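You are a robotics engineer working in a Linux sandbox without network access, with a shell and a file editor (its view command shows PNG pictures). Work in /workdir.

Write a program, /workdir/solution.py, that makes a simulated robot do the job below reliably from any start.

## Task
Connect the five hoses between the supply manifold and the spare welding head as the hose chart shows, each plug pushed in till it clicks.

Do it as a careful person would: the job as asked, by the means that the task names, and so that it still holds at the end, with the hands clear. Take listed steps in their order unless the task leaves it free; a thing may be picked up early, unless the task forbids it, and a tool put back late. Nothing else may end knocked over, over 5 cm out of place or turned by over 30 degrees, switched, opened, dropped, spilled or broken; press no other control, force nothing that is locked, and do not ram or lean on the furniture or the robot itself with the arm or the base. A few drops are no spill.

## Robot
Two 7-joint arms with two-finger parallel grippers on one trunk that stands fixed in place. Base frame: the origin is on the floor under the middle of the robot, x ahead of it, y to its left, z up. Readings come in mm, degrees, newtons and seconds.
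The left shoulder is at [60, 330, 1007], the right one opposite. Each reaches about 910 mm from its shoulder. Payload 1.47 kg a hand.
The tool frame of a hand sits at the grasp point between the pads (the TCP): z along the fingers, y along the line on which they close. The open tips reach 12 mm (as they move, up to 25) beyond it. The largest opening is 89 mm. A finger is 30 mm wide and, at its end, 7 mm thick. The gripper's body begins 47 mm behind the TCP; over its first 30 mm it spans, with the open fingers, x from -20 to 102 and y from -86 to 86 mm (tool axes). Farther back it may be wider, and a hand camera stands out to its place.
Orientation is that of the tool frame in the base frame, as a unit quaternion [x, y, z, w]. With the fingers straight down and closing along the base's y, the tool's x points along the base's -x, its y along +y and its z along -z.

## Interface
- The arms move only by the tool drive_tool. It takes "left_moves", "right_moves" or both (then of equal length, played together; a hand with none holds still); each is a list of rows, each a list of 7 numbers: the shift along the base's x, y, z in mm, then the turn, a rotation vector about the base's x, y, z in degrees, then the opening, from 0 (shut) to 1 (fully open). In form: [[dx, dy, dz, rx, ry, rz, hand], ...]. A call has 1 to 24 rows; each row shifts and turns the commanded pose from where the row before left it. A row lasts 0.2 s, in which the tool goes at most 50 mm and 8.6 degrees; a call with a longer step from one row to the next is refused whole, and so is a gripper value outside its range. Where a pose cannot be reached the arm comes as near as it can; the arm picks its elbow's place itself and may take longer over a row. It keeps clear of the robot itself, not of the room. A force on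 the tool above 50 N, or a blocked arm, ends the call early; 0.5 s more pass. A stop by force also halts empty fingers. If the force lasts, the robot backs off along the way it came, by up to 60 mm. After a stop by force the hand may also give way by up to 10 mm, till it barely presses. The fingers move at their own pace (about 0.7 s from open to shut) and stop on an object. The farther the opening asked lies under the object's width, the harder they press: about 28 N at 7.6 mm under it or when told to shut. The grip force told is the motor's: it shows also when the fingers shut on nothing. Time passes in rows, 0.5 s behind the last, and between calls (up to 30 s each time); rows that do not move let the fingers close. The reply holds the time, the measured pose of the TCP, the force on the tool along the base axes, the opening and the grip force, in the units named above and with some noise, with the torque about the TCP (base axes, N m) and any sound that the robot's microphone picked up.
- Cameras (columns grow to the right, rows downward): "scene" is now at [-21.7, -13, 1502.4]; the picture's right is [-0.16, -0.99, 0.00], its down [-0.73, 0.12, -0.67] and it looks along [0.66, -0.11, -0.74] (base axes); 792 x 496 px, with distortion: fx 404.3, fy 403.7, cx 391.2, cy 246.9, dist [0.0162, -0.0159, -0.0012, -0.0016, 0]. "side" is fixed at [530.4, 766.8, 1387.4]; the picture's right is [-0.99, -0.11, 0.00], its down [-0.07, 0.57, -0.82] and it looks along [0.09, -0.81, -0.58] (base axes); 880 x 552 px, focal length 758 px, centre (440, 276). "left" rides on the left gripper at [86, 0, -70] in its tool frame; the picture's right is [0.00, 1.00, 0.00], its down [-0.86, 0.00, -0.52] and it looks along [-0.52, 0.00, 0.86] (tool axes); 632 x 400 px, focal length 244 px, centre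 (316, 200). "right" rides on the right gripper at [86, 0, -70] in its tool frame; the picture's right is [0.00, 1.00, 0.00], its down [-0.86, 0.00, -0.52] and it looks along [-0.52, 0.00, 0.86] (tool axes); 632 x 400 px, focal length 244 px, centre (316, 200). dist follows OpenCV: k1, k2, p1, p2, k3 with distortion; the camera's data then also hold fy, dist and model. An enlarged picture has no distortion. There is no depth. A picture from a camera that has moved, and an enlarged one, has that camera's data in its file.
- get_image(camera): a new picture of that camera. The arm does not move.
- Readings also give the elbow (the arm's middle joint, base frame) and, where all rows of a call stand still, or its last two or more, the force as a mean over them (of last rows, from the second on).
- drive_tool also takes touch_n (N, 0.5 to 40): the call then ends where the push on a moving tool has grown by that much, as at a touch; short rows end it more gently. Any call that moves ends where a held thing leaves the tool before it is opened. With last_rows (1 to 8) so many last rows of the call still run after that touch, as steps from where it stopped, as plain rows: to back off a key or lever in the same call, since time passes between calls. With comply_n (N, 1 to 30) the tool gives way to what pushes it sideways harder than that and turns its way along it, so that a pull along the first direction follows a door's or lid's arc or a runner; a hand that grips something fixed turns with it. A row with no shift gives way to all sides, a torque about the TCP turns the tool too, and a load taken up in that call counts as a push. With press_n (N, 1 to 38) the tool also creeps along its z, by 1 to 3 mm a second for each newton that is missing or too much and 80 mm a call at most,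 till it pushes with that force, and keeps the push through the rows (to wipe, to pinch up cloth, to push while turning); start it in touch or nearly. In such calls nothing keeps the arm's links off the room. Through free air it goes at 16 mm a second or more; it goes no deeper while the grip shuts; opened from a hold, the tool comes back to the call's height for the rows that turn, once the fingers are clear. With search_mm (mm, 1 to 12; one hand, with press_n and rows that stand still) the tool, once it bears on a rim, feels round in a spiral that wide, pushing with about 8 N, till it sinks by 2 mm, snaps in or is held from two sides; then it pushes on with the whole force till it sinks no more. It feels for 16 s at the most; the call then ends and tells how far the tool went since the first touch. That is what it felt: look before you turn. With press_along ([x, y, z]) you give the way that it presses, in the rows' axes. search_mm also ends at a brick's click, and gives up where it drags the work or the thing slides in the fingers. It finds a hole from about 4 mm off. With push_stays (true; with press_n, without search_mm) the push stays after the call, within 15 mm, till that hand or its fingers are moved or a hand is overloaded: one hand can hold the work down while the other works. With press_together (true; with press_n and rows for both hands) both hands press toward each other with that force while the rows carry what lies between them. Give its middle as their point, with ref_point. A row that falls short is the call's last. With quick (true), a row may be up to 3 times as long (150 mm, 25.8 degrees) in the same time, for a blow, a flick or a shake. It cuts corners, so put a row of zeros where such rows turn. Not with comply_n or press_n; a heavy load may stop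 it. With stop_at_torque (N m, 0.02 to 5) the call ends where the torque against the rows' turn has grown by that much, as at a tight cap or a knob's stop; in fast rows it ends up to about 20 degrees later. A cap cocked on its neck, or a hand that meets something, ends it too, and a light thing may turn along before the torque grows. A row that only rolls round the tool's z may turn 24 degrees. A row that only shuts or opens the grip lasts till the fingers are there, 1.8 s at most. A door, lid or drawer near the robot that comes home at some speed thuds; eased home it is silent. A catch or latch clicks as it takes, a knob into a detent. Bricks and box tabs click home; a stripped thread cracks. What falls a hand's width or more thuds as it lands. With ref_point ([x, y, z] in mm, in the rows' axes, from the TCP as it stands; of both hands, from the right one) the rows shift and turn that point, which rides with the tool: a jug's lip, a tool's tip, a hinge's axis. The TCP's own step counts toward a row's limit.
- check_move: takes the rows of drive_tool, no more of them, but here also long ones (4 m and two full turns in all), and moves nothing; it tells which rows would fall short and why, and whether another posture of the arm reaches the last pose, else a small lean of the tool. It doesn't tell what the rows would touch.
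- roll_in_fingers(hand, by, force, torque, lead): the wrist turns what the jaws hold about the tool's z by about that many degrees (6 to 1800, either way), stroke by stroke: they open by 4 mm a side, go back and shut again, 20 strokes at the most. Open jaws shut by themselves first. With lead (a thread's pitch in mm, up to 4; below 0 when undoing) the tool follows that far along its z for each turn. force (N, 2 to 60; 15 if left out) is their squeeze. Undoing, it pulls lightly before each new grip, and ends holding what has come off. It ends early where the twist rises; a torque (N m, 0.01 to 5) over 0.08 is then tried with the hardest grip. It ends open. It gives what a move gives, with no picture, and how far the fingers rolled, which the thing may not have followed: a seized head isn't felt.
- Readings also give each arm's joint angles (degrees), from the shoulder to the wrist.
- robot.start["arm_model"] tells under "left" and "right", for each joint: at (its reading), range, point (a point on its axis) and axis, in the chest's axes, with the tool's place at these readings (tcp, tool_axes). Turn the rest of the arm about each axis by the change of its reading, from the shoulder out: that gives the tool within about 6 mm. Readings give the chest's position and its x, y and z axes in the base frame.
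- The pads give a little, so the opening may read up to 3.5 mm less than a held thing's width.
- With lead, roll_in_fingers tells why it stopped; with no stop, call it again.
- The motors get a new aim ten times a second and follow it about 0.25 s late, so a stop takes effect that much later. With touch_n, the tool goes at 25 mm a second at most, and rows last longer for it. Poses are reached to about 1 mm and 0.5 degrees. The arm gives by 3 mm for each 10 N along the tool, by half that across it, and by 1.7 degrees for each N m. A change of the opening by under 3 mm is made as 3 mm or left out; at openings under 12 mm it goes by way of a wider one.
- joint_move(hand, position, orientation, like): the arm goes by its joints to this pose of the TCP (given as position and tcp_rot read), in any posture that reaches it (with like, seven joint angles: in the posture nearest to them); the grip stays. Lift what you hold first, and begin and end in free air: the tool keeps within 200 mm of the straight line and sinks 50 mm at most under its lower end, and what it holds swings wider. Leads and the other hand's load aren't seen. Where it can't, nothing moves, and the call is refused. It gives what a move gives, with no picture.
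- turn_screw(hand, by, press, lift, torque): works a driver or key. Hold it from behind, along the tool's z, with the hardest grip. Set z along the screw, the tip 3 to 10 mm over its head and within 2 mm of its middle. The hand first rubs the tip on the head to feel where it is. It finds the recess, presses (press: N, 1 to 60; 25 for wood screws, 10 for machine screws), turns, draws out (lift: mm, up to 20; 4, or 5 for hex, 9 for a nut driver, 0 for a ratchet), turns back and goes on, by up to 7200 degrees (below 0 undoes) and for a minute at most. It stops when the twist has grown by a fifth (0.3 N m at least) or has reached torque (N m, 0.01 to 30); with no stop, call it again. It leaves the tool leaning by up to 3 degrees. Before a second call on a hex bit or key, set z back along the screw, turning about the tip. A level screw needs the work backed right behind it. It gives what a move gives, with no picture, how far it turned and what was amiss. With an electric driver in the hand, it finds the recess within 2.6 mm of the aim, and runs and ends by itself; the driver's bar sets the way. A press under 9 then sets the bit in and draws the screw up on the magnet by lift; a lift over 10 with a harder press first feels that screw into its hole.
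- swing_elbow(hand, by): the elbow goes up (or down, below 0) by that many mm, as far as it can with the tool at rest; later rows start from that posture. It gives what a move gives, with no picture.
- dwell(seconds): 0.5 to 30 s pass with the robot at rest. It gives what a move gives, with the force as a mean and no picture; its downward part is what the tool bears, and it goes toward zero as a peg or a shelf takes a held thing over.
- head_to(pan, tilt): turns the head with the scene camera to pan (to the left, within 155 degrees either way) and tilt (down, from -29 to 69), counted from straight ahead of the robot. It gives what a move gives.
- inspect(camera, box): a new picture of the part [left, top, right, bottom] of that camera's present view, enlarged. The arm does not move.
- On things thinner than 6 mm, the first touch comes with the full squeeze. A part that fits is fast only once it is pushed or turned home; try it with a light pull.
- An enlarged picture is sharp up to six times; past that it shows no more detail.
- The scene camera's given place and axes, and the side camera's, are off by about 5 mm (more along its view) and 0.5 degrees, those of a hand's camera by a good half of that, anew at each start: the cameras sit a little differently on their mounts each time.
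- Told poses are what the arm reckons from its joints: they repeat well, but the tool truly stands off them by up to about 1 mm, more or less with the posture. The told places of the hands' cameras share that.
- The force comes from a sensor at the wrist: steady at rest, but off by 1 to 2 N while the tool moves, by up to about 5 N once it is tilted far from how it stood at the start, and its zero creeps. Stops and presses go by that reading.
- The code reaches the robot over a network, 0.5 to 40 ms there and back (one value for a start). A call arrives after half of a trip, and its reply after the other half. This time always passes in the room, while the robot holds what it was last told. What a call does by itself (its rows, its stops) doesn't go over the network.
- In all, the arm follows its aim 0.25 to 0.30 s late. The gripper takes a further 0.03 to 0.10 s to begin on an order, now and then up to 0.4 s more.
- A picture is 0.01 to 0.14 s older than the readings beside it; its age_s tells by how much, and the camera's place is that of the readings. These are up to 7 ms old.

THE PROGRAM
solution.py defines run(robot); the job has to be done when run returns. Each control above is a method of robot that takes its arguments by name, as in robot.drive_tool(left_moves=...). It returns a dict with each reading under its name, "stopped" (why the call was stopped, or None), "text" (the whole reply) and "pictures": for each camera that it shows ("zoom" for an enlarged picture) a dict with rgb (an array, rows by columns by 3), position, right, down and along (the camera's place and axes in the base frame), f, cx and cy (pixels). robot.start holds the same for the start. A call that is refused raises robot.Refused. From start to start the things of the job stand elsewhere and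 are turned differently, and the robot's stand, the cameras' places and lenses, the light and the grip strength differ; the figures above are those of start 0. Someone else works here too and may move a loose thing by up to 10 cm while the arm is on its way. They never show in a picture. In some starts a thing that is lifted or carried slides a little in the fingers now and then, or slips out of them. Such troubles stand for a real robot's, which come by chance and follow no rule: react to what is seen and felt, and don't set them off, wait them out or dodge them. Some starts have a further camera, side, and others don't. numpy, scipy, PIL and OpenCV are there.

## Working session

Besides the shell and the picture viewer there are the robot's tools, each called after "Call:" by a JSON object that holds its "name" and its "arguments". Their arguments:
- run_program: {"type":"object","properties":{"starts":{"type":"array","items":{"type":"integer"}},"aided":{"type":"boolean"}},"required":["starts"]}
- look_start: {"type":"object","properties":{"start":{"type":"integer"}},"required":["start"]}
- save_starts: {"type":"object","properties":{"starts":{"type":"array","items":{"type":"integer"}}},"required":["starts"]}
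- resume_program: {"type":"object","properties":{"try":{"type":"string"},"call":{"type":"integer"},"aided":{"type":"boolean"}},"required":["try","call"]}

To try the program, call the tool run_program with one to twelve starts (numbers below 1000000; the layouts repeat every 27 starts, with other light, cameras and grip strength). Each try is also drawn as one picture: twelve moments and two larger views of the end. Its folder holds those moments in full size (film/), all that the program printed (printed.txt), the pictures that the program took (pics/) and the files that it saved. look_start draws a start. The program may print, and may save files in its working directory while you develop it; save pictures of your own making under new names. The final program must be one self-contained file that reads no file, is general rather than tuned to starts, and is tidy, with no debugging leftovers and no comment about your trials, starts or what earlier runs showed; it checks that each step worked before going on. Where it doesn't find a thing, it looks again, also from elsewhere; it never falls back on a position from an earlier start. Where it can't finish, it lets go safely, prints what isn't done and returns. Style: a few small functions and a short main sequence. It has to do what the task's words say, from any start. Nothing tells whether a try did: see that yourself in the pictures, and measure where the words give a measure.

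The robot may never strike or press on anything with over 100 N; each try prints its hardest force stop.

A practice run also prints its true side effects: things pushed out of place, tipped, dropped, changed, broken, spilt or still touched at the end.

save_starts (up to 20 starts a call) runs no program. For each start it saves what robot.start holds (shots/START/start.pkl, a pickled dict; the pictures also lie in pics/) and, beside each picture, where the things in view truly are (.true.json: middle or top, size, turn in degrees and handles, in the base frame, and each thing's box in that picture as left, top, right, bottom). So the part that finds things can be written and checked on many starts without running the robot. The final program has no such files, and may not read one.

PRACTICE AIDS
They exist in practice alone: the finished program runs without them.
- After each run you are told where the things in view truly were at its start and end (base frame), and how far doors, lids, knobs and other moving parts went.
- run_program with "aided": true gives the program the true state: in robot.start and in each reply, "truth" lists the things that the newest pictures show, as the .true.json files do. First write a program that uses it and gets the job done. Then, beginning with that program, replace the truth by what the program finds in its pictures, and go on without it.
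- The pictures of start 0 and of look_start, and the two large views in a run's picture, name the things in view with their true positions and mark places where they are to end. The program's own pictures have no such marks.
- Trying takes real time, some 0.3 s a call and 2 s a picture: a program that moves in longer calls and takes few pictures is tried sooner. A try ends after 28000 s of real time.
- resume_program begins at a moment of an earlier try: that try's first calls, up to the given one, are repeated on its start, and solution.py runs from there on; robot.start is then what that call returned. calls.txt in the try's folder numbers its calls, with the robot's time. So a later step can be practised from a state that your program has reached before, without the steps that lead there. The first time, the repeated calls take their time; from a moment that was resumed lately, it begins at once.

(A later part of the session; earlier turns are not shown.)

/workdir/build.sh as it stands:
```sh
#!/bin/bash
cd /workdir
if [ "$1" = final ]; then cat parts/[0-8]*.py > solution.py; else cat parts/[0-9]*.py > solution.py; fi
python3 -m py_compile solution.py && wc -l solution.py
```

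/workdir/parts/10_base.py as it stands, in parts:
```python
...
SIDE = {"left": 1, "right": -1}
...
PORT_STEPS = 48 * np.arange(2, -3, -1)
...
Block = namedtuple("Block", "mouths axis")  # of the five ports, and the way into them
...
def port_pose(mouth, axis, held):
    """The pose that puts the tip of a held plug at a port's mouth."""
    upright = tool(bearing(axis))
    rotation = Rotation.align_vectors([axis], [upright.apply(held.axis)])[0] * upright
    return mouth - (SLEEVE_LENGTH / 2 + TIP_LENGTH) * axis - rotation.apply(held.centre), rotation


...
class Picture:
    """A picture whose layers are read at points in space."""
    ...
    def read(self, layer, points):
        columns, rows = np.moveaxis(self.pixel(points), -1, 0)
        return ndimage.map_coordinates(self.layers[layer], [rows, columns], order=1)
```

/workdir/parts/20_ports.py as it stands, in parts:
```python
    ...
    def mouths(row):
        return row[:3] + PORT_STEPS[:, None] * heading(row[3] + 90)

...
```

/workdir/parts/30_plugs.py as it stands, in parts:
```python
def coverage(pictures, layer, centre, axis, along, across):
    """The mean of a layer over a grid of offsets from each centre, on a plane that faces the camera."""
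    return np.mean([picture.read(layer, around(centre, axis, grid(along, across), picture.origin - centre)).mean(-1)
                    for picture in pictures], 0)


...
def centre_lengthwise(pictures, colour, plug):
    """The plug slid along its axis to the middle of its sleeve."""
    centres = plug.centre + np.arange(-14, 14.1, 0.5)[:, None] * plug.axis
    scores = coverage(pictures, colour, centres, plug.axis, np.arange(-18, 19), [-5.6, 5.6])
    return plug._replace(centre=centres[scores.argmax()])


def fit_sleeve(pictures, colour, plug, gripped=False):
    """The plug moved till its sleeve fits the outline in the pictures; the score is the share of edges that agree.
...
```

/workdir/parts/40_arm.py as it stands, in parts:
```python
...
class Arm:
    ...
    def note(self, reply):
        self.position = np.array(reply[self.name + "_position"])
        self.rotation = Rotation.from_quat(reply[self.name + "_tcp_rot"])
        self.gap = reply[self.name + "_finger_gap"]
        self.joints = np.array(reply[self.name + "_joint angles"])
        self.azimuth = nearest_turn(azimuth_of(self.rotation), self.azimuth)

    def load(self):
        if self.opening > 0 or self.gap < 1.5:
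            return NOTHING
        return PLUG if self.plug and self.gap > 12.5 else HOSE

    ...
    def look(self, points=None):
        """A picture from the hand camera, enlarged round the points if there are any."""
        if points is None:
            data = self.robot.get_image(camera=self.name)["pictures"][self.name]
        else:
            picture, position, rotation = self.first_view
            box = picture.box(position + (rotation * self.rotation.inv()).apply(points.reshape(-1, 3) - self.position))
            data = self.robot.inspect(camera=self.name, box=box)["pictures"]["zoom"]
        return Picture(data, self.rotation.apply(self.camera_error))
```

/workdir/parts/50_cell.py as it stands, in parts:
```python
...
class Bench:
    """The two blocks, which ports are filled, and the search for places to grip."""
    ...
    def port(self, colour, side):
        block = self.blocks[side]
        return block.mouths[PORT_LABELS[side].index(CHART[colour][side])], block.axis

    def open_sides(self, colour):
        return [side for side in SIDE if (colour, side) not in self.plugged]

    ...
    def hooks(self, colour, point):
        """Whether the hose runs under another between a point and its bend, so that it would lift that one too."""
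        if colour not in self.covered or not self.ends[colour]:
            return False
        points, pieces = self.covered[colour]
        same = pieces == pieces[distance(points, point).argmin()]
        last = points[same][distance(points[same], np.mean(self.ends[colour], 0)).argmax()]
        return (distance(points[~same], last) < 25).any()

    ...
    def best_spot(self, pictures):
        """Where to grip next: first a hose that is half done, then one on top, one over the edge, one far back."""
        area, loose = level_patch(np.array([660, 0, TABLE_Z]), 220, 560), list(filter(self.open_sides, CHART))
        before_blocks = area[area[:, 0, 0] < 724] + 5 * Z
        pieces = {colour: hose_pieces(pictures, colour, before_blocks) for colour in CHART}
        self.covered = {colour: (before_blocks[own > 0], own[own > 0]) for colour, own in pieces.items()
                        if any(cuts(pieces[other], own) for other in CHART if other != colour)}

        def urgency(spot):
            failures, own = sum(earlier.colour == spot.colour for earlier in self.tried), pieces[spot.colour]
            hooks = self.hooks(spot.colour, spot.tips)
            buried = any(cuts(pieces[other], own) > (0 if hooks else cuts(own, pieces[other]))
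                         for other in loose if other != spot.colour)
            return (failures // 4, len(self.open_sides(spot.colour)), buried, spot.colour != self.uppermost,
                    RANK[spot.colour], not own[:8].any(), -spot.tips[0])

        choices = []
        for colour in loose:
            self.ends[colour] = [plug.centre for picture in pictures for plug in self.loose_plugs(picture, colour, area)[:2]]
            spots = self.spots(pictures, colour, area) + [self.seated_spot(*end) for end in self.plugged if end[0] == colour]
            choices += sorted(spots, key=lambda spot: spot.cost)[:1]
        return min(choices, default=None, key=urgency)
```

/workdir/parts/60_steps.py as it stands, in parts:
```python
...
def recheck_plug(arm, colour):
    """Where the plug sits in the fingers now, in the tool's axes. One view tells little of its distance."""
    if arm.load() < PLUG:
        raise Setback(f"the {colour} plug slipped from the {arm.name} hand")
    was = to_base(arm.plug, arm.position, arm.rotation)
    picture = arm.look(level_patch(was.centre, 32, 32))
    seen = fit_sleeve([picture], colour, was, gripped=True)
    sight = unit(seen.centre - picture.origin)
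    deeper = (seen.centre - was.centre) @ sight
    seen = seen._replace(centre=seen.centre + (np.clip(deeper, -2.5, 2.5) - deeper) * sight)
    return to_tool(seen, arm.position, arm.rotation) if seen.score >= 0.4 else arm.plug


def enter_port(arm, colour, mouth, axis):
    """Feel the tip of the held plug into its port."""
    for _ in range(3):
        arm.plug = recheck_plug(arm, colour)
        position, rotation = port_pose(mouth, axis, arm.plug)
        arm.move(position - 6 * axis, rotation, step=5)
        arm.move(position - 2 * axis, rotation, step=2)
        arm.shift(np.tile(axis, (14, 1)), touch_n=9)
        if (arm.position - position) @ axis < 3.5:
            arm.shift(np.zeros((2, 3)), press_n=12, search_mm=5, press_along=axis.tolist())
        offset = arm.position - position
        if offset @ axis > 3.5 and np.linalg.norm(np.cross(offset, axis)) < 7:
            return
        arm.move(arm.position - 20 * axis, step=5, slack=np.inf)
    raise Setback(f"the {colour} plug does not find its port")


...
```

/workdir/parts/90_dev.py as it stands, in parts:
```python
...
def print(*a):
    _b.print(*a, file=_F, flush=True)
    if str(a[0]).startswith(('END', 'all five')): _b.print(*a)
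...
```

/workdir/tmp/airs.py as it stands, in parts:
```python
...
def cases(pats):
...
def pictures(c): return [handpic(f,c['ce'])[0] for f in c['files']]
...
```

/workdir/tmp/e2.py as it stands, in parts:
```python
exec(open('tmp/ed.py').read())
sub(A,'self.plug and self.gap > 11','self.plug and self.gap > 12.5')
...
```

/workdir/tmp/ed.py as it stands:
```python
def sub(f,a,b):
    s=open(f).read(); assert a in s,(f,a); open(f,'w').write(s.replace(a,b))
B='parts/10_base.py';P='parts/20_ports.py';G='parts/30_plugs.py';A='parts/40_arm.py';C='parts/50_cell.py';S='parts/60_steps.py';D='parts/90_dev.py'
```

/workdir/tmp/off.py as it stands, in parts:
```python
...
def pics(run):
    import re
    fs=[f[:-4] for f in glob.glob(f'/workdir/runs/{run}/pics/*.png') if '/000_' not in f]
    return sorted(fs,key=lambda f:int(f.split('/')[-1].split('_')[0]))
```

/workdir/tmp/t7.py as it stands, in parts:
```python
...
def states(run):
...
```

```bash
cd /workdir && cat > tmp/t13.py <<'E'
from airs import *
from multiprocessing import Pool
C=[c for c in cases(['031','032','033']) if c['kind']!='held' and c['plug'].score>=.55]
def one(c):
    P=pictures(c);pl=c['plug']
    return min(coverage([p],c['col'],pl.centre,pl.axis,np.arange(-10,11,2.5),[-5,0,5]) for p in P)
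R=np.array(Pool(2).map(one,C))
for c,r in sorted(zip(C,R),key=lambda t:t[1]):
    e=np.linalg.norm(c['err']);de=abs(np.degrees(np.arccos(-c['plug'].axis[2]))-c['tilt'])
    if r<.85 or e>8 or de>15: print(c['run'],c['call'],c['col'],c['kind'],c['used'],'err %.0f ang %.0f cov %.2f score %.2f'%(e,de,r,c['plug'].score))
print(len(C))
E
python3 tmp/t13.py
```

```text
033_start77 391 white air False err 18 ang 4 cov 0.40 score 0.71
033_start42 291 green air False err 14 ang 78 cov 0.48 score 0.69
031_start4 492 green table False err 2 ang 7 cov 0.50 score 0.79
033_start29 176 green air False err 40 ang 58 cov 0.53 score 0.71
032_start53 327 white air False err 10 ang 0 cov 0.54 score 0.83
032_start53 323 white air False err 14 ang 11 cov 0.54 score 0.73
033_start47 427 white air True err 2 ang 0 cov 0.55 score 1.00
031_start19 437 white air True err 8 ang 4 cov 0.56 score 0.81
032_start50 389 white air True err 10 ang 3 cov 0.57 score 0.83
033_start77 399 white air True err 1 ang 0 cov 0.58 score 1.00
032_start53 331 white air True err 9 ang 1 cov 0.59 score 0.94
031_start8 290 white air True err 7 ang 1 cov 0.60 score 0.88
031_start19 433 white air False err 8 ang 0 cov 0.61 score 0.94
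033_start77 395 white air False err 2 ang 1 cov 0.62 score 1.00
031_start8 286 white air False err 6 ang 1 cov 0.64 score 0.83
033_start52 192 red air False err 6 ang 84 cov 0.66 score 0.73
032_start50 385 white air False err 8 ang 1 cov 0.66 score 0.79
032_start29 98 blue air False err 24 ang 9 cov 0.67 score 0.79
033_start58 286 blue air False err 28 ang 40 cov 0.67 score 0.79
033_start53 333 white air True err 2 ang 0 cov 0.67 score 1.00
033_start52 196 red air False err 4 ang 4 cov 0.67 score 0.77
033_start47 423 white air False err 2 ang 1 cov 0.68 score 0.71
032_start33 188 yellow table True err 4 ang 13 cov 0.69 score 0.60
032_start53 482 white air False err 3 ang 0 cov 0.69 score 0.90
032_start53 486 white air True err 3 ang 1 cov 0.70 score 0.98
033_start42 144 red air True err 5 ang 88 cov 0.70 score 0.75
032_start29 466 white table True err 2 ang 9 cov 0.71 score 0.81
033_start66 340 white air False err 46 ang 39 cov 0.72 score 0.69
033_start66 352 white air True err 49 ang 9 cov 0.72 score 0.73
033_start53 329 white air False err 5 ang 2 cov 0.72 score 0.83
032_start50 238 green air False err 10 ang 2 cov 0.72 score 0.73
032_start33 329 blue air False err 66 ang 12 cov 0.73 score 0.67
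032_start36 335 white air False err 4 ang 0 cov 0.73 score 0.92
032_start38 335 green air False err 3 ang 8 cov 0.74 score 0.79
031_start2 196 red air False err 19 ang 90 cov 0.74 score 0.62
033_start52 204 red air False err 12 ang 87 cov 0.74 score 0.75
032_start29 102 blue air False err 7 ang 65 cov 0.74 score 0.77
031_start22 117 yellow air False err 3 ang 21 cov 0.75 score 0.60
032_start38 245 blue air False err 3 ang 2 cov 0.75 score 0.79
033_start77 234 yellow table True err 2 ang 0 cov 0.75 score 0.98
033_start29 180 green air False err 15 ang 48 cov 0.76 score 0.79
032_start41 67 red air False err 23 ang 32 cov 0.77 score 0.65
032_start39 74 yellow table True err 1 ang 0 cov 0.77 score 1.00
031_start1 159 yellow air False err 3 ang 1 cov 0.78 score 0.75
032_start37 100 red air False err 3 ang 2 cov 0.78 score 0.90
032_start41 43 red air False err 9 ang 21 cov 0.78 score 0.88
033_start42 295 green air False err 5 ang 2 cov 0.78 score 0.81
031_start19 429 white air False err 2 ang 1 cov 0.78 score 0.92
033_start47 48 yellow air False err 3 ang 5 cov 0.78 score 0.75
033_start66 88 yellow table True err 3 ang 1 cov 0.78 score 0.92
032_start50 242 green air True err 8 ang 5 cov 0.79 score 0.73
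032_start53 319 white air False err 5 ang 1 cov 0.80 score 0.79
033_start66 344 white air False err 51 ang 45 cov 0.80 score 0.77
032_start29 110 blue air True err 4 ang 8 cov 0.81 score 0.85
031_start4 239 blue air True err 2 ang 0 cov 0.81 score 0.96
031_start19 146 yellow air True err 2 ang 0 cov 0.81 score 1.00
033_start52 470 green air False err 66 ang 29 cov 0.81 score 0.71
033_start51 200 yellow air False err 14 ang 85 cov 0.81 score 0.67
031_start2 188 red air False err 12 ang 5 cov 0.81 score 0.73
031_start4 104 red air False err 15 ang 35 cov 0.82 score 0.83
033_start52 292 green air True err 5 ang 2 cov 0.82 score 0.79
033_start77 387 white air False err 2 ang 1 cov 0.82 score 0.96
032_start53 478 white air False err 12 ang 0 cov 0.83 score 0.90
032_start41 201 blue air False err 2 ang 0 cov 0.83 score 0.85
033_start58 290 blue air False err 44 ang 2 cov 0.83 score 0.85
033_start66 348 white air False err 49 ang 3 cov 0.83 score 0.75
031_start19 118 yellow air True err 2 ang 1 cov 0.83 score 0.96
031_start16 250 green air True err 12 ang 4 cov 0.83 score 0.71
033_start77 254 yellow air True err 2 ang 1 cov 0.83 score 0.96
032_start50 234 green air False err 13 ang 6 cov 0.84 score 0.60
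033_start42 136 red air False err 9 ang 112 cov 0.84 score 0.81
033_start47 100 red air False err 2 ang 8 cov 0.84 score 0.71
033_start42 140 red air False err 12 ang 41 cov 0.84 score 0.85
033_start47 340 blue air False err 3 ang 16 cov 0.84 score 0.69
031_start16 242 green air False err 8 ang 12 cov 0.85 score 0.65
032_start50 106 yellow air True err 3 ang 0 cov 0.85 score 0.98
031_start22 125 yellow air True err 5 ang 24 cov 0.85 score 0.73
032_start38 32 red table True err 1 ang 1 cov 0.85 score 0.88
031_start17 185 green air False err 16 ang 1 cov 0.86 score 0.75
032_start36 162 red air False err 17 ang 40 cov 0.86 score 0.79
033_start29 640 white table True err 376 ang 53 cov 0.87 score 0.56
031_start2 383 white table True err 401 ang 58 cov 0.87 score 0.73
032_start36 331 white air False err 11 ang 3 cov 0.87 score 0.85
033_start58 101 red air False err 9 ang 85 cov 0.87 score 0.85
032_start53 452 white air False err 15 ang 51 cov 0.87 score 0.69
033_start58 453 blue air False err 5 ang 44 cov 0.88 score 0.88
033_start66 377 white air False err 105 ang 8 cov 0.88 score 0.83
032_start38 269 blue air False err 19 ang 3 cov 0.88 score 0.81
032_start53 181 blue air False err 14 ang 1 cov 0.89 score 0.69
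033_start66 321 white air False err 11 ang 26 cov 0.89 score 0.85
032_start36 166 red air False err 23 ang 99 cov 0.89 score 0.81
031_start4 96 red air False err 12 ang 100 cov 0.89 score 0.73
033_start58 294 blue air True err 42 ang 4 cov 0.90 score 0.85
032_start29 287 white air True err 8 ang 28 cov 0.91 score 0.79
033_start29 184 green air True err 11 ang 3 cov 0.92 score 0.71
032_start33 318 blue air False err 8 ang 1 cov 0.92 score 0.79
032_start30 66 blue air False err 15 ang 27 cov 0.93 score 0.67
033_start66 373 white air False err 110 ang 3 cov 0.93 score 0.77
033_start66 333 white air False err 5 ang 82 cov 0.94 score 0.71
033_start66 388 white air False err 9 ang 34 cov 0.95 score 0.77
033_start66 369 white air False err 114 ang 87 cov 0.95 score 0.75
031_start4 100 red air False err 13 ang 1 cov 0.95 score 0.92
032_start53 437 white air False err 10 ang 5 cov 0.96 score 0.81
033_start72 244 green air False err 8 ang 0 cov 0.96 score 0.81
033_start33 273 green air False err 9 ang 3 cov 0.97 score 0.88
031_start8 151 red air False err 23 ang 2 cov 0.97 score 0.81
033_start52 211 red air False err 8 ang 3 cov 0.98 score 0.81
032_start36 408 white air False err 41 ang 3 cov 0.98 score 0.73
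032_start29 366 yellow air False err 13 ang 3 cov 0.99 score 0.75
032_start30 107 blue air False err 10 ang 4 cov 0.99 score 0.85
033_start77 303 green air False err 9 ang 0 cov 1.00 score 0.85
032_start50 316 green air False err 22 ang 5 cov 1.00 score 0.88
031_start1 270 white air False err 12 ang 0 cov 1.00 score 0.75
032_start53 441 white air False err 10 ang 2 cov 1.00 score 0.67
032_start50 259 green air False err 9 ang 4 cov 1.00 score 0.71
033_start66 365 white air False err 120 ang 112 cov 1.00 score 0.77
033_start29 102 blue air False err 11 ang 7 cov 1.00 score 0.85
033_start52 64 blue air False err 9 ang 0 cov 1.00 score 0.96
033_start58 378 blue air False err 17 ang 0 cov 1.00 score 0.71
031_start22 228 red air False err 12 ang 1 cov 1.00 score 0.88
032_start29 283 white air False err 4 ang 34 cov 1.00 score 0.83
032_start30 70 blue air False err 7 ang 27 cov 1.00 score 0.81
032_start30 74 blue air False err 9 ang 24 cov 1.00 score 0.85
032_start30 82 blue air False err 3 ang 15 cov 1.00 score 0.73
032_start30 86 blue air False err 10 ang 20 cov 1.00 score 0.65
032_start53 433 white air False err 28 ang 29 cov 1.00 score 0.67
033_start52 503 green air False err 9 ang 0 cov 1.00 score 0.90
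785
```

```bash
cd /workdir && cat > tmp/e3.py <<'E'
exec(open('tmp/ed.py').read())
sub(A,'''        """A picture from the hand camera, enlarged round the points if there are any."""
''','''        """A picture from the hand camera once the arm has settled, enlarged round the points if there are any."""
        self.note(self.robot.dwell(seconds=0.5))
''')
sub(S,'''    seen = fit_sleeve([picture], colour, was, gripped=True)
''','''    seen = fit_sleeve([picture], colour, centre_lengthwise([picture], colour, was), gripped=True)
''')
sub(S,'np.clip(deeper, -2.5, 2.5)','np.clip(deeper, -1.5, 1.5)')
sub(S,'''    """Feel the tip of the held plug into its port."""
    for _ in range(3):
        arm.plug = recheck_plug(arm, colour)
        position, rotation = port_pose(mouth, axis, arm.plug)
''','''    """Feel the tip of the held plug into its port. Its height is known least, as the hose's weight may tip it up."""
    for lower in (1, 5, -3):
        arm.plug = recheck_plug(arm, colour)
        position, rotation = port_pose(mouth - lower * Z, axis, arm.plug)
''')
sub(C,'''        """Whether the hose runs under another between a point and its bend, so that it would lift that one too."""
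        if colour not in self.covered or not self.ends[colour]:
            return False
''','''        """Whether the hose may run under another between a point and its bend, so that it would lift that one too."""
        if colour not in self.covered or not self.ends[colour]:
            return colour in self.covered
''')
sub(C,'''        """Where to grip next: first a hose that is half done, then one on top, one over the edge, one far back."""''',
'''        """Where to grip next. First comes a hose that is half done, then one on top, one that lies wholly where
        the connected ones will cover it, one of short span, one over the table's edge, one far back."""''')
sub(C,'''            return (failures // 4, len(self.open_sides(spot.colour)), buried, spot.colour != self.uppermost,
''','''            reaches_aside = (abs(before_blocks[own > 0, 1] - middle) > 200).any()
            return (failures // 4, len(self.open_sides(spot.colour)), buried, spot.colour != self.uppermost, reaches_aside,
''')
sub(C,'''        def urgency(spot):
''','''        middle = np.mean([block.mouths[:, 1] for block in self.blocks.values()])

        def urgency(spot):
''')
sub(C,''' if other != colour)}

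        middle''',''' if other != colour)}
        middle''')
E
python3 tmp/e3.py && ./build.sh && cat > tmp/t14.py <<'E'
import sys
src=open('tmp/t7.py').read().split("k=1900")[0]
exec(src)
def one(a):
    run,p,sh,done=a;fs=pics(run)
    sc=[Picture(load(fs[i]),d) for i,d in zip(p,sh)]
    b=Bench({s:Block(np.array([725.5,y,798])+PORT_STEPS[:,None]*Y,X) for s,y in (('left',220),('right',-160))})
    b.plugged={(c,s):True for c in done for s in SIDE}
    best=b.best_spot(sc)
    return best and best.colour
for run in sorted(glob.glob('runs/03[123]_start*')):
    run=run[5:]
    old=re.findall(r'best_spot -> (?:Spot\(\S+ )?(\w+)',open('runs/%s/log.txt'%run).read())
    S=states(run)[:5]
    new=Pool(2).map(one,S)
    d=[(i,o,n) for i,(o,n) in enumerate(zip(old,new)) if o!=str(n)]
    if d: print(run,d,old[:5])
E
time python3 tmp/t14.py
```

```text
1125 solution.py
031_start19 [(1, 'yellow', 'red')] ['yellow', 'yellow', 'red', 'blue', 'green']
031_start2 [(0, 'yellow', 'red')] ['yellow', 'blue', 'red', 'green', 'None']
031_start22 [(2, 'yellow', 'red')] ['blue', 'yellow', 'yellow', 'red', 'green']
031_start4 [(0, 'yellow', 'blue'), (1, 'red', 'blue')] ['yellow', 'red', 'blue', 'green', 'green']
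032_start30 [(0, 'red', 'blue'), (4, 'yellow', 'green')] ['red', 'blue', 'red', 'yellow', 'yellow']
032_start33 [(4, 'yellow', 'blue')] ['blue', 'blue', 'red', 'yellow', 'yellow']
032_start38 [(2, 'yellow', 'blue')] ['red', 'yellow', 'yellow', 'blue', 'green']
032_start50 [(4, 'green', 'white')] ['red', 'yellow', 'blue', 'green', 'green']
033_start29 [(3, 'yellow', 'white')] ['red', 'blue', 'green', 'yellow', 'None']
033_start51 [(4, 'green', 'white')] ['red', 'blue', 'yellow', 'green', 'green']
033_start52 [(4, 'green', 'white')] ['blue', 'yellow', 'red', 'green', 'green']
033_start58 [(0, 'yellow', 'blue'), (1, 'red', 'blue')] ['yellow', 'red', 'blue', 'blue', 'blue']
033_start77 [(1, 'red', 'yellow')] ['red', 'red', 'blue', 'yellow', 'green']
real	1m37.383s
user	2m49.414s
sys	0m7.261s
```

Call:
{"name": "run_program", "arguments": {"starts": [56,83,85,112,57,73,68,61,70,71,74,79], "aided": true}}

```text
start 56: the program ran to its end; ended at 1292 s after 544 calls; force stops 0; side effects: none; picture: runs/034_start56/film.png
truly, at the start (base frame, mm): blue hose middle [700.0, 157.0, 744.0]; blue hose plug middle [788.0, 16.0, 747.0], turned 5.0 degrees; blue hose plug middle [742.0, 11.0, 747.0], turned -173.0 degrees; red hose middle [594.0, -140.0, 744.0]; red hose plug middle [595.0, 25.0, 747.0], turned 117.0 degrees; red hose plug middle [641.0, 18.0, 747.0], turned 60.0 degrees; green hose middle [698.0, 242.0, 746.0]; green hose plug middle [688.0, 74.0, 747.0], turned -3.0 degrees; green hose plug middle [649.0, 100.0, 747.0], turned 125.0 degrees; yellow hose middle [675.0, -256.0, 745.0]; yellow hose plug middle [655.0, -93.0, 747.0], turned -1.0 degrees; yellow hose plug middle [692.0, -93.0, 747.0], turned 0.0 degrees; white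 hose middle [739.0, -340.0, 744.0]; white hose plug middle [608.0, -442.0, 747.0], turned 124.0 degrees; white hose plug middle [585.0, -395.0, 747.0], turned 26.0 degrees
truly, at the end (base frame, mm): blue hose middle [602.0, 109.0, 777.0]; blue hose plug middle [718.0, -64.0, 798.0], turned -93.0 degrees; blue hose plug middle [718.0, 268.0, 798.0], turned 92.0 degrees; red hose middle [584.0, 58.0, 773.0]; red hose plug middle [718.0, 220.0, 798.0], turned -88.0 degrees; red hose plug middle [718.0, -112.0, 798.0], turned 89.0 degrees; green hose middle [626.0, 79.0, 793.0]; green hose plug middle [718.0, -159.0, 798.0], turned -94.0 degrees; green hose plug middle [718.0, 316.0, 798.0], turned 92.0 degrees; yellow hose middle [583.0, -39.0, 780.0]; yellow hose plug middle [718.0, -208.0, 798.0], turned -89.0 degrees; yellow hose plug middle [718.0, 124.0, 798.0], turned 92.0 degrees; white hose middle [610.0, -41.0, 783.0]; white hose plug middle [718.0, -256.0, 798.0], turned -94.0 degrees; white hose plug middle [718.0, 172.0, 798.0], turned 92.0 degrees
all five hoses are connected
END calls 544 clock 1291.5 real 2708

start 83: the program ran to its end; ended at 1228 s after 530 calls; force stops 0; side effects: none; picture: runs/034_start83/film.png
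truly, at the start (base frame, mm): blue hose middle [700.0, 157.0, 744.0]; blue hose plug middle [788.0, 16.0, 747.0], turned 5.0 degrees; blue hose plug middle [742.0, 11.0, 747.0], turned -173.0 degrees; red hose middle [594.0, -140.0, 744.0]; red hose plug middle [595.0, 25.0, 747.0], turned 117.0 degrees; red hose plug middle [641.0, 18.0, 747.0], turned 60.0 degrees; green hose middle [698.0, 242.0, 746.0]; green hose plug middle [688.0, 74.0, 747.0], turned -3.0 degrees; green hose plug middle [649.0, 100.0, 747.0], turned 125.0 degrees; yellow hose middle [675.0, -256.0, 745.0]; yellow hose plug middle [655.0, -93.0, 747.0], turned -1.0 degrees; yellow hose plug middle [692.0, -93.0, 747.0], turned 0.0 degrees; white hose middle [739.0, -340.0, 744.0]; white hose plug middle [608.0, -442.0, 747.0], turned 124.0 degrees; white hose plug middle [585.0, -395.0, 747.0], turned 26.0 degrees
truly, at the end (base frame, mm): blue hose middle [606.0, 107.0, 782.0]; blue hose plug middle [718.0, -64.0, 798.0], turned -91.0 degrees; blue hose plug middle [718.0, 268.0, 798.0], turned 92.0 degrees; red hose middle [584.0, 51.0, 776.0]; red hose plug middle [718.0, -112.0, 798.0], turned -91.0 degrees; red hose plug middle [718.0, 220.0, 798.0], turned 91.0 degrees; green hose middle [622.0, 81.0, 797.0]; green hose plug middle [718.0, -159.0, 798.0], turned -93.0 degrees; green hose plug middle [718.0, 316.0, 798.0], turned 92.0 degrees; yellow hose middle [582.0, -39.0, 779.0]; yellow hose plug middle [718.0, -208.0, 798.0], turned -89.0 degrees; yellow hose plug middle [718.0, 124.0, 798.0], turned 91.0 degrees; white hose middle [619.0, -39.0, 795.0]; white hose plug middle [718.0, -256.0, 798.0], turned -74.0 degrees; white hose plug middle [718.0, 172.0, 798.0], turned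 -90.0 degrees
all five hoses are connected
END calls 530 clock 1228.5 real 2396

start 85: the program ran to its end; ended at 1603 s after 684 calls; force stops 0; side effects: none; picture: runs/034_start85/film.png
truly, at the start (base frame, mm): blue hose middle [659.0, 76.0, 763.0]; blue hose plug middle [735.0, 35.0, 747.0], turned -27.0 degrees; blue hose plug middle [693.0, 58.0, 750.0], turned -38.0 degrees; red hose middle [695.0, -221.0, 744.0]; red hose plug middle [629.0, -72.0, 747.0], turned -172.0 degrees; red hose plug middle [672.0, -55.0, 747.0], turned 175.0 degrees; green hose middle [665.0, 181.0, 744.0]; green hose plug middle [609.0, 26.0, 747.0], turned 154.0 degrees; green hose plug middle [568.0, 48.0, 747.0], turned -28.0 degrees; yellow hose middle [494.0, -171.0, 739.0]; yellow hose plug middle [539.0, -13.0, 747.0], turned -27.0 degrees; yellow hose plug middle [581.0, -32.0, 747.0], turned -25.0 degrees; white hose middle [739.0, -390.0, 744.0]; white hose plug middle [585.0, -448.0, 747.0], turned 136.0 degrees; white hose plug middle [575.0, -404.0, 747.0], turned -109.0 degrees
truly, at the end (base frame, mm): blue hose middle [613.0, 76.0, 762.0]; blue hose plug middle [718.0, 268.0, 798.0], turned -92.0 degrees; blue hose plug middle [718.0, -64.0, 798.0], turned 89.0 degrees; red hose middle [586.0, 61.0, 786.0]; red hose plug middle [718.0, -112.0, 798.0], turned -86.0 degrees; red hose plug middle [718.0, 220.0, 798.0], turned -90.0 degrees; green hose middle [665.0, 181.0, 744.0]; green hose plug middle [619.0, 21.0, 747.0], turned -26.0 degrees; green hose plug middle [556.0, 54.0, 747.0], turned -34.0 degrees; yellow hose middle [581.0, -40.0, 778.0]; yellow hose plug middle [718.0, 124.0, 798.0], turned -85.0 degrees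; yellow hose plug middle [718.0, -208.0, 798.0], turned 89.0 degrees; white hose middle [739.0, -390.0, 744.0]; white hose plug middle [585.0, -448.0, 747.0], turned 136.0 degrees; white hose plug middle [575.0, -404.0, 747.0], turned -109.0 degrees; hose chart middle [934.0, -61.0, 873.0], turned -87.0 degrees
END calls 683 clock 1602.0 real 3217

start 112: the program ran to its end; ended at 1165 s after 478 calls; force stops 0; side effects: none; picture: runs/034_start112/film.png
truly, at the start (base frame, mm): blue hose middle [659.0, 76.0, 763.0]; blue hose plug middle [735.0, 35.0, 747.0], turned -27.0 degrees; blue hose plug middle [693.0, 58.0, 750.0], turned -38.0 degrees; red hose middle [695.0, -221.0, 744.0]; red hose plug middle [629.0, -72.0, 747.0], turned -172.0 degrees; red hose plug middle [672.0, -55.0, 747.0], turned 175.0 degrees; green hose middle [665.0, 181.0, 744.0]; green hose plug middle [609.0, 26.0, 747.0], turned 154.0 degrees; green hose plug middle [568.0, 48.0, 747.0], turned -28.0 degrees; yellow hose middle [494.0, -171.0, 739.0]; yellow hose plug middle [539.0, -13.0, 747.0], turned -27.0 degrees; yellow hose plug middle [581.0, -32.0, 747.0], turned -25.0 degrees; white hose middle [739.0, -390.0, 744.0]; white hose plug middle [585.0, -448.0, 747.0], turned 136.0 degrees; white hose plug middle [575.0, -404.0, 747.0], turned -109.0 degrees
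truly, at the end (base frame, mm): blue hose middle [623.0, 109.0, 765.0]; blue hose plug middle [718.0, 268.0, 798.0], turned -90.0 degrees; blue hose plug middle [718.0, -64.0, 798.0], turned -90.0 degrees; red hose middle [584.0, 45.0, 774.0]; red hose plug middle [718.0, -112.0, 798.0], turned -90.0 degrees; red hose plug middle [718.0, 220.0, 798.0], turned 91.0 degrees; green hose middle [641.0, 78.0, 798.0]; green hose plug middle [718.0, 315.0, 798.0], turned 92.0 degrees; green hose plug middle [718.0, -160.0, 798.0], turned 89.0 degrees; yellow hose middle [590.0, -25.0, 789.0]; yellow hose plug middle [718.0, 124.0, 798.0], turned -92.0 degrees; yellow hose plug middle [718.0, -208.0, 798.0], turned 89.0 degrees; white hose middle [616.0, -44.0, 812.0]; white hose plug middle [718.0, -256.0, 798.0], turned -97.0 degrees; white hose plug middle [718.0, 172.0, 798.0], turned -89.0 degrees
all five hoses are connected
END calls 478 clock 1164.7 real 2232

start 57: the program ran to its end; ended at 1603 s after 659 calls; force stops 0; side effects: green hose b is still touched; picture: runs/034_start57/film.png
truly, at the start (base frame, mm): blue hose middle [701.0, 126.0, 744.0]; blue hose plug middle [803.0, 14.0, 747.0], turned -19.0 degrees; blue hose plug middle [759.0, 28.0, 747.0], turned 163.0 degrees; red hose middle [702.0, -197.0, 744.0]; red hose plug middle [641.0, -57.0, 747.0], turned -147.0 degrees; red hose plug middle [679.0, -31.0, 747.0], turned 38.0 degrees; green hose middle [554.0, 305.0, 744.0]; green hose plug middle [597.0, 146.0, 747.0], turned -35.0 degrees; green hose plug middle [551.0, 141.0, 747.0], turned -127.0 degrees; yellow hose middle [596.0, -90.0, 744.0]; yellow hose plug middle [631.0, 55.0, 747.0], turned 177.0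 degrees; yellow hose plug middle [677.0, 54.0, 747.0], turned 1.0 degrees; white hose middle [729.0, -350.0, 744.0]; white hose plug middle [602.0, -452.0, 747.0], turned -74.0 degrees; white hose plug middle [576.0, -414.0, 747.0], turned -86.0 degrees
truly, at the end (base frame, mm): blue hose middle [592.0, 82.0, 776.0]; blue hose plug middle [718.0, -64.0, 798.0], turned -89.0 degrees; blue hose plug middle [718.0, 268.0, 798.0], turned 91.0 degrees; red hose middle [591.0, 47.0, 778.0]; red hose plug middle [718.0, -112.0, 798.0], turned -91.0 degrees; red hose plug middle [718.0, 220.0, 798.0], turned 91.0 degrees; green hose middle [623.0, 77.0, 797.0]; green hose plug middle [718.0, 316.0, 798.0], turned -88.0 degrees; green hose plug middle [718.0, -160.0, 798.0], turned 90.0 degrees; yellow hose middle [597.0, -49.0, 782.0]; yellow hose plug middle [718.0, -208.0, 798.0], turned -90.0 degrees; yellow hose plug middle [718.0, 124.0, 798.0], turned 90.0 degrees; white hose middle [729.0, -350.0, 744.0]; white hose plug middle [602.0, -452.0, 747.0], turned -74.0 degrees; white hose plug middle [576.0, -414.0, 747.0], turned -74.0 degrees; hose chart middle [1008.0, 42.0, 873.0], turned -92.0 degrees
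END calls 658 clock 1601.1 real 3104

start 73: the program ran to its end; ended at 1605 s after 657 calls; force stops 1, the hardest at 50 N; side effects: white hose b is still touched; picture: runs/034_start73/film.png
truly, at the start (base frame, mm): blue hose middle [612.0, 336.0, 744.0]; blue hose plug middle [663.0, 179.0, 747.0], turned -130.0 degrees; blue hose plug middle [618.0, 171.0, 747.0], turned -27.0 degrees; red hose middle [686.0, -54.0, 745.0]; red hose plug middle [637.0, 54.0, 747.0], turned 5.0 degrees; red hose plug middle [683.0, 58.0, 747.0], turned -175.0 degrees; green hose middle [526.0, 213.0, 744.0]; green hose plug middle [572.0, 55.0, 747.0], turned -132.0 degrees; green hose plug middle [526.0, 48.0, 747.0], turned -29.0 degrees; yellow hose middle [701.0, -172.0, 750.0]; yellow hose plug middle [653.0, -32.0, 748.0], turned 24.0 degrees; yellow hose plug middle [691.0, -7.0, 747.0], turned 11.0 degrees; white hose middle [719.0, -346.0, 744.0]; white hose plug middle [575.0, -426.0, 747.0], turned -90.0 degrees; white hose plug middle [558.0, -383.0, 747.0], turned 136.0 degrees
truly, at the end (base frame, mm): blue hose middle [583.0, 103.0, 773.0]; blue hose plug middle [718.0, -64.0, 798.0], turned -91.0 degrees; blue hose plug middle [718.0, 268.0, 798.0], turned 91.0 degrees; red hose middle [635.0, 59.0, 787.0]; red hose plug middle [718.0, -112.0, 798.0], turned -92.0 degrees; red hose plug middle [718.0, 219.0, 798.0], turned -93.0 degrees; green hose middle [625.0, 77.0, 787.0]; green hose plug middle [718.0, 315.0, 798.0], turned -88.0 degrees; green hose plug middle [718.0, -159.0, 798.0], turned 88.0 degrees; yellow hose middle [647.0, -22.0, 767.0]; yellow hose plug middle [718.0, -208.0, 798.0], turned -85.0 degrees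; yellow hose plug middle [718.0, 124.0, 798.0], turned -89.0 degrees; white hose middle [539.0, -68.0, 792.0]; white hose plug middle [646.0, 167.0, 750.0], turned -69.0 degrees; white hose plug middle [626.0, -255.0, 849.0], turned 90.0 degrees
END calls 656 clock 1602.2 real 3152

start 68: the program ran to its end; ended at 1180 s after 493 calls; force stops 0; side effects: none; picture: runs/034_start68/film.png
truly, at the start (base frame, mm): blue hose middle [568.0, 277.0, 746.0]; blue hose plug middle [698.0, 172.0, 747.0], turned 75.0 degrees; blue hose plug middle [635.0, 122.0, 747.0], turned 72.0 degrees; red hose middle [714.0, -246.0, 744.0]; red hose plug middle [656.0, -102.0, 747.0], turned -152.0 degrees; red hose plug middle [696.0, -80.0, 747.0], turned 33.0 degrees; green hose middle [591.0, 225.0, 745.0]; green hose plug middle [572.0, 62.0, 747.0], turned 164.0 degrees; green hose plug middle [513.0, 76.0, 747.0], turned 69.0 degrees; yellow hose middle [625.0, -109.0, 744.0]; yellow hose plug middle [619.0, 42.0, 747.0], turned -168.0 degrees; yellow hose plug middle [663.0, 53.0, 747.0], turned 16.0 degrees; white hose middle [744.0, -408.0, 744.0]; white hose plug middle [582.0, -435.0, 747.0], turned -119.0 degrees; white hose plug middle [581.0, -390.0, 747.0], turned 126.0 degrees
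truly, at the end (base frame, mm): blue hose middle [581.0, 98.0, 777.0]; blue hose plug middle [718.0, 268.0, 798.0], turned -90.0 degrees; blue hose plug middle [718.0, -64.0, 798.0], turned 87.0 degrees; red hose middle [591.0, 50.0, 777.0]; red hose plug middle [718.0, -112.0, 798.0], turned -91.0 degrees; red hose plug middle [718.0, 220.0, 798.0], turned 93.0 degrees; green hose middle [624.0, 78.0, 794.0]; green hose plug middle [718.0, 316.0, 798.0], turned -88.0 degrees; green hose plug middle [718.0, -159.0, 798.0], turned 87.0 degrees; yellow hose middle [586.0, -39.0, 776.0]; yellow hose plug middle [718.0, 124.0, 798.0], turned -88.0 degrees; yellow hose plug middle [718.0, -208.0, 798.0], turned 89.0 degrees; white hose middle [611.0, -44.0, 801.0]; white hose plug middle [718.0, -256.0, 798.0], turned -74.0 degrees; white hose plug middle [718.0, 172.0, 798.0], turned -90.0 degrees
all five hoses are connected
END calls 493 clock 1180.0 real 2255

start 61: the program ran to its end; ended at 1061 s after 433 calls; force stops 0; side effects: none; picture: runs/034_start61/film.png
truly, at the start (base frame, mm): blue hose middle [601.0, 273.0, 745.0]; blue hose plug middle [671.0, 125.0, 747.0], turned -161.0 degrees; blue hose plug middle [607.0, 106.0, 747.0], turned -175.0 degrees; red hose middle [524.0, -118.0, 743.0]; red hose plug middle [568.0, 41.0, 747.0], turned -24.0 degrees; red hose plug middle [610.0, 22.0, 747.0], turned -24.0 degrees; green hose middle [576.0, 341.0, 746.0]; green hose plug middle [597.0, 177.0, 753.0], turned -9.0 degrees; green hose plug middle [503.0, 184.0, 747.0], turned -18.0 degrees; yellow hose middle [664.0, -151.0, 747.0]; yellow hose plug middle [667.0, -33.0, 747.0], turned 53.0 degrees; yellow hose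 plug middle [703.0, -4.0, 747.0], turned 38.0 degrees; white hose middle [697.0, -444.0, 744.0]; white hose plug middle [534.0, -423.0, 747.0], turned 115.0 degrees; white hose plug middle [546.0, -379.0, 747.0], turned -143.0 degrees
truly, at the end (base frame, mm): blue hose middle [581.0, 102.0, 780.0]; blue hose plug middle [718.0, 268.0, 798.0], turned -91.0 degrees; blue hose plug middle [718.0, -64.0, 798.0], turned 88.0 degrees; red hose middle [588.0, 50.0, 766.0]; red hose plug middle [718.0, -112.0, 798.0], turned 90.0 degrees; red hose plug middle [718.0, 220.0, 798.0], turned -84.0 degrees; green hose middle [638.0, 79.0, 796.0]; green hose plug middle [718.0, -159.0, 798.0], turned 88.0 degrees; green hose plug middle [718.0, 315.0, 798.0], turned -83.0 degrees; yellow hose middle [624.0, -52.0, 784.0]; yellow hose plug middle [718.0, -208.0, 798.0], turned -91.0 degrees; yellow hose plug middle [718.0, 124.0, 798.0], turned 89.0 degrees; white hose middle [619.0, -42.0, 798.0]; white hose plug middle [718.0, -256.0, 798.0], turned -87.0 degrees; white hose plug middle [718.0, 172.0, 798.0], turned -90.0 degrees
all five hoses are connected
END calls 433 clock 1060.9 real 2055

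start 70: the program ran to its end; ended at 1151 s after 462 calls; force stops 0; side effects: none; picture: runs/034_start70/film.png
truly, at the start (base frame, mm): blue hose middle [689.0, 164.0, 748.0]; blue hose plug middle [758.0, 13.0, 747.0], turned 9.0 degrees; blue hose plug middle [713.0, 5.0, 747.0], turned 126.0 degrees; red hose middle [558.0, -142.0, 746.0]; red hose plug middle [543.0, 21.0, 747.0], turned -8.0 degrees; red hose plug middle [589.0, 13.0, 747.0], turned 170.0 degrees; green hose middle [669.0, 269.0, 744.0]; green hose plug middle [686.0, 104.0, 747.0], turned -21.0 degrees; green hose plug middle [645.0, 124.0, 747.0], turned 155.0 degrees; yellow hose middle [600.0, -232.0, 744.0]; yellow hose plug middle [540.0, -78.0, 747.0], turned 159.0 degrees; yellow hose plug middle [585.0, -67.0, 747.0], turned 15.0 degrees; white hose middle [736.0, -346.0, 744.0]; white hose plug middle [616.0, -457.0, 747.0], turned -67.0 degrees; white hose plug middle [588.0, -421.0, 747.0], turned -77.0 degrees
truly, at the end (base frame, mm): blue hose middle [586.0, 87.0, 781.0]; blue hose plug middle [718.0, -64.0, 798.0], turned -91.0 degrees; blue hose plug middle [718.0, 268.0, 798.0], turned 90.0 degrees; red hose middle [582.0, 65.0, 771.0]; red hose plug middle [718.0, -112.0, 798.0], turned -89.0 degrees; red hose plug middle [718.0, 219.0, 798.0], turned 93.0 degrees; green hose middle [631.0, 80.0, 796.0]; green hose plug middle [717.0, -159.0, 798.0], turned -92.0 degrees; green hose plug middle [718.0, 316.0, 798.0], turned 92.0 degrees; yellow hose middle [591.0, -37.0, 797.0]; yellow hose plug middle [718.0, -208.0, 798.0], turned -86.0 degrees; yellow hose plug middle [718.0, 124.0, 798.0], turned -90.0 degrees; white hose middle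 [617.0, -42.0, 800.0]; white hose plug middle [718.0, -256.0, 797.0], turned -71.0 degrees; white hose plug middle [718.0, 172.0, 798.0], turned -88.0 degrees
all five hoses are connected
END calls 462 clock 1150.8 real 2176

start 71: the program ran to its end; ended at 1189 s after 506 calls; force stops 0; side effects: none; picture: runs/034_start71/film.png
truly, at the start (base frame, mm): blue hose middle [708.0, 357.0, 745.0]; blue hose plug middle [694.0, 191.0, 747.0], turned 171.0 degrees; blue hose plug middle [680.0, 202.0, 747.0], turned 179.0 degrees; red hose middle [713.0, -209.0, 786.0]; red hose plug middle [653.0, -84.0, 747.0], turned 32.0 degrees; red hose plug middle [693.0, -60.0, 747.0], turned 31.0 degrees; green hose middle [653.0, 316.0, 746.0]; green hose plug middle [583.0, 173.0, 749.0], turned 123.0 degrees; green hose plug middle [556.0, 186.0, 747.0], turned 141.0 degrees; yellow hose middle [626.0, -225.0, 744.0]; yellow hose plug middle [538.0, -85.0, 747.0], turned 152.0 degrees; yellow hose plug middle [581.0, -66.0, 747.0], turned 89.0 degrees; white hose middle [700.0, -384.0, 744.0]; white hose plug middle [544.0, -436.0, 747.0], turned -132.0 degrees; white hose plug middle [535.0, -390.0, 747.0], turned 165.0 degrees
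truly, at the end (base frame, mm): blue hose middle [586.0, 105.0, 781.0]; blue hose plug middle [718.0, -64.0, 798.0], turned 89.0 degrees; blue hose plug middle [718.0, 268.0, 798.0], turned 91.0 degrees; red hose middle [605.0, 44.0, 778.0]; red hose plug middle [718.0, -112.0, 798.0], turned -87.0 degrees; red hose plug middle [718.0, 220.0, 797.0], turned -82.0 degrees; green hose middle [624.0, 77.0, 785.0]; green hose plug middle [718.0, 315.0, 798.0], turned -88.0 degrees; green hose plug middle [718.0, -159.0, 798.0], turned 88.0 degrees; yellow hose middle [589.0, -38.0, 773.0]; yellow hose plug middle [718.0, -208.0, 798.0], turned -70.0 degrees; yellow hose plug middle [718.0, 124.0, 798.0], turned -90.0 degrees; white hose middle [622.0, -44.0, 809.0]; white hose plug middle [718.0, -256.0, 798.0], turned -100.0 degrees; white hose plug middle [718.0, 172.0, 798.0], turned -87.0 degrees
all five hoses are connected
END calls 506 clock 1189.1 real 2285

start 74: the program ran to its end; ended at 1027 s after 422 calls; force stops 0; side effects: none; picture: runs/034_start74/film.png
truly, at the start (base frame, mm): blue hose middle [569.0, 306.0, 744.0]; blue hose plug middle [663.0, 170.0, 747.0], turned 25.0 degrees; blue hose plug middle [637.0, 160.0, 747.0], turned 32.0 degrees; red hose middle [594.0, -157.0, 744.0]; red hose plug middle [620.0, 6.0, 747.0], turned -5.0 degrees; red hose plug middle [663.0, -8.0, 747.0], turned 154.0 degrees; green hose middle [504.0, 280.0, 746.0]; green hose plug middle [535.0, 122.0, 747.0], turned -166.0 degrees; green hose plug middle [501.0, 119.0, 749.0], turned 147.0 degrees; yellow hose middle [559.0, -259.0, 748.0]; yellow hose plug middle [527.0, -99.0, 747.0], turned -175.0 degrees; yellow hose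 plug middle [569.0, -95.0, 747.0], turned -137.0 degrees; white hose middle [697.0, -442.0, 744.0]; white hose plug middle [533.0, -425.0, 747.0], turned 96.0 degrees; white hose plug middle [544.0, -380.0, 747.0], turned -106.0 degrees
truly, at the end (base frame, mm): blue hose middle [582.0, 101.0, 780.0]; blue hose plug middle [718.0, 268.0, 798.0], turned -91.0 degrees; blue hose plug middle [718.0, -64.0, 798.0], turned 90.0 degrees; red hose middle [582.0, 54.0, 772.0]; red hose plug middle [718.0, 220.0, 798.0], turned -88.0 degrees; red hose plug middle [718.0, -112.0, 798.0], turned 90.0 degrees; green hose middle [628.0, 77.0, 788.0]; green hose plug middle [718.0, -159.0, 798.0], turned -92.0 degrees; green hose plug middle [718.0, 315.0, 798.0], turned -89.0 degrees; yellow hose middle [588.0, -38.0, 769.0]; yellow hose plug middle [718.0, -208.0, 798.0], turned -58.0 degrees; yellow hose plug middle [718.0, 124.0, 798.0], turned -90.0 degrees; white hose middle [617.0, -43.0, 797.0]; white hose plug middle [718.0, -256.0, 798.0], turned -79.0 degrees; white hose plug middle [718.0, 172.0, 798.0], turned -88.0 degrees
all five hoses are connected
END calls 422 clock 1026.9 real 2089

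start 79: the program ran to its end; ended at 1178 s after 490 calls; force stops 0; side effects: none; picture: runs/034_start79/film.png
truly, at the start (base frame, mm): blue hose middle [701.0, 182.0, 744.0]; blue hose plug middle [733.0, 20.0, 747.0], turned -137.0 degrees; blue hose plug middle [687.0, 18.0, 747.0], turned -34.0 degrees; red hose middle [586.0, -213.0, 744.0]; red hose plug middle [650.0, -61.0, 747.0], turned 151.0 degrees; red hose plug middle [663.0, -73.0, 747.0], turned 160.0 degrees; green hose middle [524.0, 265.0, 744.0]; green hose plug middle [578.0, 109.0, 747.0], turned -10.0 degrees; green hose plug middle [533.0, 101.0, 747.0], turned 6.0 degrees; yellow hose middle [529.0, -222.0, 746.0]; yellow hose plug middle [521.0, -57.0, 747.0], turned -3.0 degrees; yellow hose plug middle [535.0, -63.0, 747.0], turned 7.0 degrees; white hose middle [698.0, -470.0, 744.0]; white hose plug middle [541.0, -423.0, 747.0], turned 154.0 degrees; white hose plug middle [560.0, -382.0, 747.0], turned 170.0 degrees
truly, at the end (base frame, mm): blue hose middle [582.0, 102.0, 775.0]; blue hose plug middle [718.0, -63.0, 798.0], turned -92.0 degrees; blue hose plug middle [718.0, 268.0, 798.0], turned 92.0 degrees; red hose middle [580.0, 51.0, 781.0]; red hose plug middle [718.0, 220.0, 798.0], turned -89.0 degrees; red hose plug middle [718.0, -112.0, 798.0], turned 89.0 degrees; green hose middle [622.0, 77.0, 797.0]; green hose plug middle [718.0, 316.0, 798.0], turned -88.0 degrees; green hose plug middle [718.0, -160.0, 798.0], turned 88.0 degrees; yellow hose middle [587.0, -34.0, 780.0]; yellow hose plug middle [718.0, -208.0, 798.0], turned -91.0 degrees; yellow hose plug middle [718.0, 124.0, 798.0], turned 91.0 degrees; white hose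 middle [612.0, -45.0, 803.0]; white hose plug middle [718.0, -256.0, 798.0], turned -90.0 degrees; white hose plug middle [718.0, 172.0, 798.0], turned -89.0 degrees
all five hoses are connected
END calls 490 clock 1178.4 real 2289
```

```bash
cd /workdir; python3 tmp/ov2.py 034 | cut -c1-1500
```

```text
start56: | #32 t38 blue l HOSE >H S + + | #125 t266 red l  !#128no place to grip red hose where it !! | #133 t279 red l  !#136no place to grip red hose where it !! | #141 t292 red r HOSE >H + + | #224 t501 green l HOSE >H !#254closed to 0.0 mm  !#289left does not see green S + + | #341 t782 white r HOSE >H !#378closed to 0.0 mm  + + | #452 t1058 yellow r HOSE >H S + + | check all five hoses are connected
start57: | #32 t38 blue l HOSE >H !#98left did not arrive (out of reach) !! [: thud']] !#116left does not see blue !#125left does not see blue !#135left does not see blue !#151left did not arrive (out of reach) !#183left did not arrive (out of reach) !! [: thud']] !#201left does not see blue !#210left does not see blue !#219left does not see blue !#249left did not arrive (out of reach) !! [: thud']] [: thud']] | #262 t551 blue r HOSE >H S + !#343right did not arrive (out of reach !! !#346right did not arrive  | #352 t791 blue l  REDO [: pop']] + + | #408 t947 red r HOSE >H S + + | #493 t1174 yellow r HOSE >H S + + | #576 t1393 green l HOSE >H +
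start61: | #32 t39 red l  >P + + | #98 t205 yellow r HOSE >H S + S + | #186 t444 green l  >P + S + | #255 t622 blue l HOSE >H !#306left does not see blue + + | #354 t868 white r  >P S + + | check all five hoses are connected
start68: | #32 t39 red r HOSE !#35no place to grip red hose where it !! | #40 t49 red r HOSE >H !#91right does not see red + + | #138 t295 yellow r HOSE >H + + | #234 t527 blue l HOSE >H + + | #330 t761 green l HOSE >H S + + | #416 t986 white r  >P + S + | check all five hoses are connected
start70: | #32 t42 blue l HOSE >H S + S + | #118 t264 red l  !#121no place to grip red hose where it !! | #126 t276 red r HOSE >H S + S + | #211 t506 yellow r  >P !#238left does not see yellow S + S + | #291 t709 green l HOSE >H S + S + | #386 t963 white r  >P S + S + | check all five hoses are connected
start71: | #32 t39 red r  >P + + | #97 t203 yellow r  >P + S + | #164 t366 green l  >P !#176something lies under left hand !! | #183 t396 green l HOSE >H + + | #273 t624 blue l HOSE >H + S S - gNon | #373 t885 blue r  >P + | #404 t951 white r  >P + S - g3.8 + | check all five hoses are connected
start73: | #32 t40 yellow r HOSE >H !#59left does not see yellow !#86left does not see yellow !#96left does not see yellow !#106left does not see yellow !#117left did not arrive  !#135closed to 0.0 mm  !#158left does not see yellow !#158hanging yellow cannot be taken !! | #171 t362 yellow r  >P + S + | #239 t536 red r HOSE >H !#260left does not see red !#269left does not see red !#303right does not see red !#313right does not see red + S + | #360 t838 blue l HOSE >H + S + | #446 t1064 green l HOSE >H + S + | #530 t1277 white r HOSE >H !#567closed to 0.0 mm  [: thud', 'stop] S - S + gNon | #651 t1587 white r  REDO [: pop', 'stops]
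start74: | #32 t39 yellow r  >P + S + | #98 t206 red r HOSE >H + S + | #194 t437 green l  >P + S + | #260 t606 blue l HOSE >H + S + | #344 t824 white r  >P S + S + | check all five hoses are connected
start79: | #32 t38 blue l HOSE >H + + | #115 t254 yellow r HOSE >H !#166right does not see yellow + S + | #215 t503 red r HOSE >H + S + | #306 t726 green l HOSE >H + + | #395 t951 white r  >P S + - g1.5 + | check all five hoses are connected
start83: | #32 t39 blue l HOSE >H + + | #122 t261 red l  !#125no place to grip red hose where it !! | #130 t273 red l  !#133no place to grip red hose where it !! | #138 t284 red r HOSE >H + S + | #228 t507 green l HOSE >H !#292left does not see green + S + | #340 t772 yellow r HOSE >H !#346something lies under right hand !! | #354 t797 white r HOSE >P + S + | #422 t970 yellow r HOSE >H !#473right does not see yellow + S + | check all five hoses are connected
start85: | #32 t39 blue l HOSE >H !#38something lies under left hand !! | #46 t73 blue l HOSE >H !#67right does not see blue !#76right does not see blue !#109left does not see blue !#119left does not see blue !#128left does not see blue !#138left does not see blue !#147left does not see blue !#157left does not see blue !#166left does not see blue !#166hanging blue cannot be taken !! | #180 t397 blue r HOSE >H + !#259right did not arrive (out of reach !! [: thud']] | #269 t618 blue l  REDO [: pop']] !#279left did not arrive  !#306blue does not hang still !#322right does not see blue !#337right does not see blue !#367right did not arrive (out of reach + S + | #422 t939 yellow r HOSE >H [: thud']] + S + | #506 t1158 red r HOSE >H S - [: thud']] S + gNon | #600 t1400 red l  !#603no place to grip red hose where it !! | #608 t1409 red r  REDO [: pop']] !#625left does not see red S + S + |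 #675 t1581 green l HOSE >H !#681something lies under left hand !!
start112: | #32 t38 blue l HOSE >H !#53right does not see blue !#62right does not see blue !#104closed to 8.7 mm  + + | #154 t340 yellow l  >P + + | #220 t504 red r HOSE >H S + S + | #310 t739 green l HOSE >H [: thud']] + + | #400 t974 white r  >P + S + | check all five hoses are connected
```

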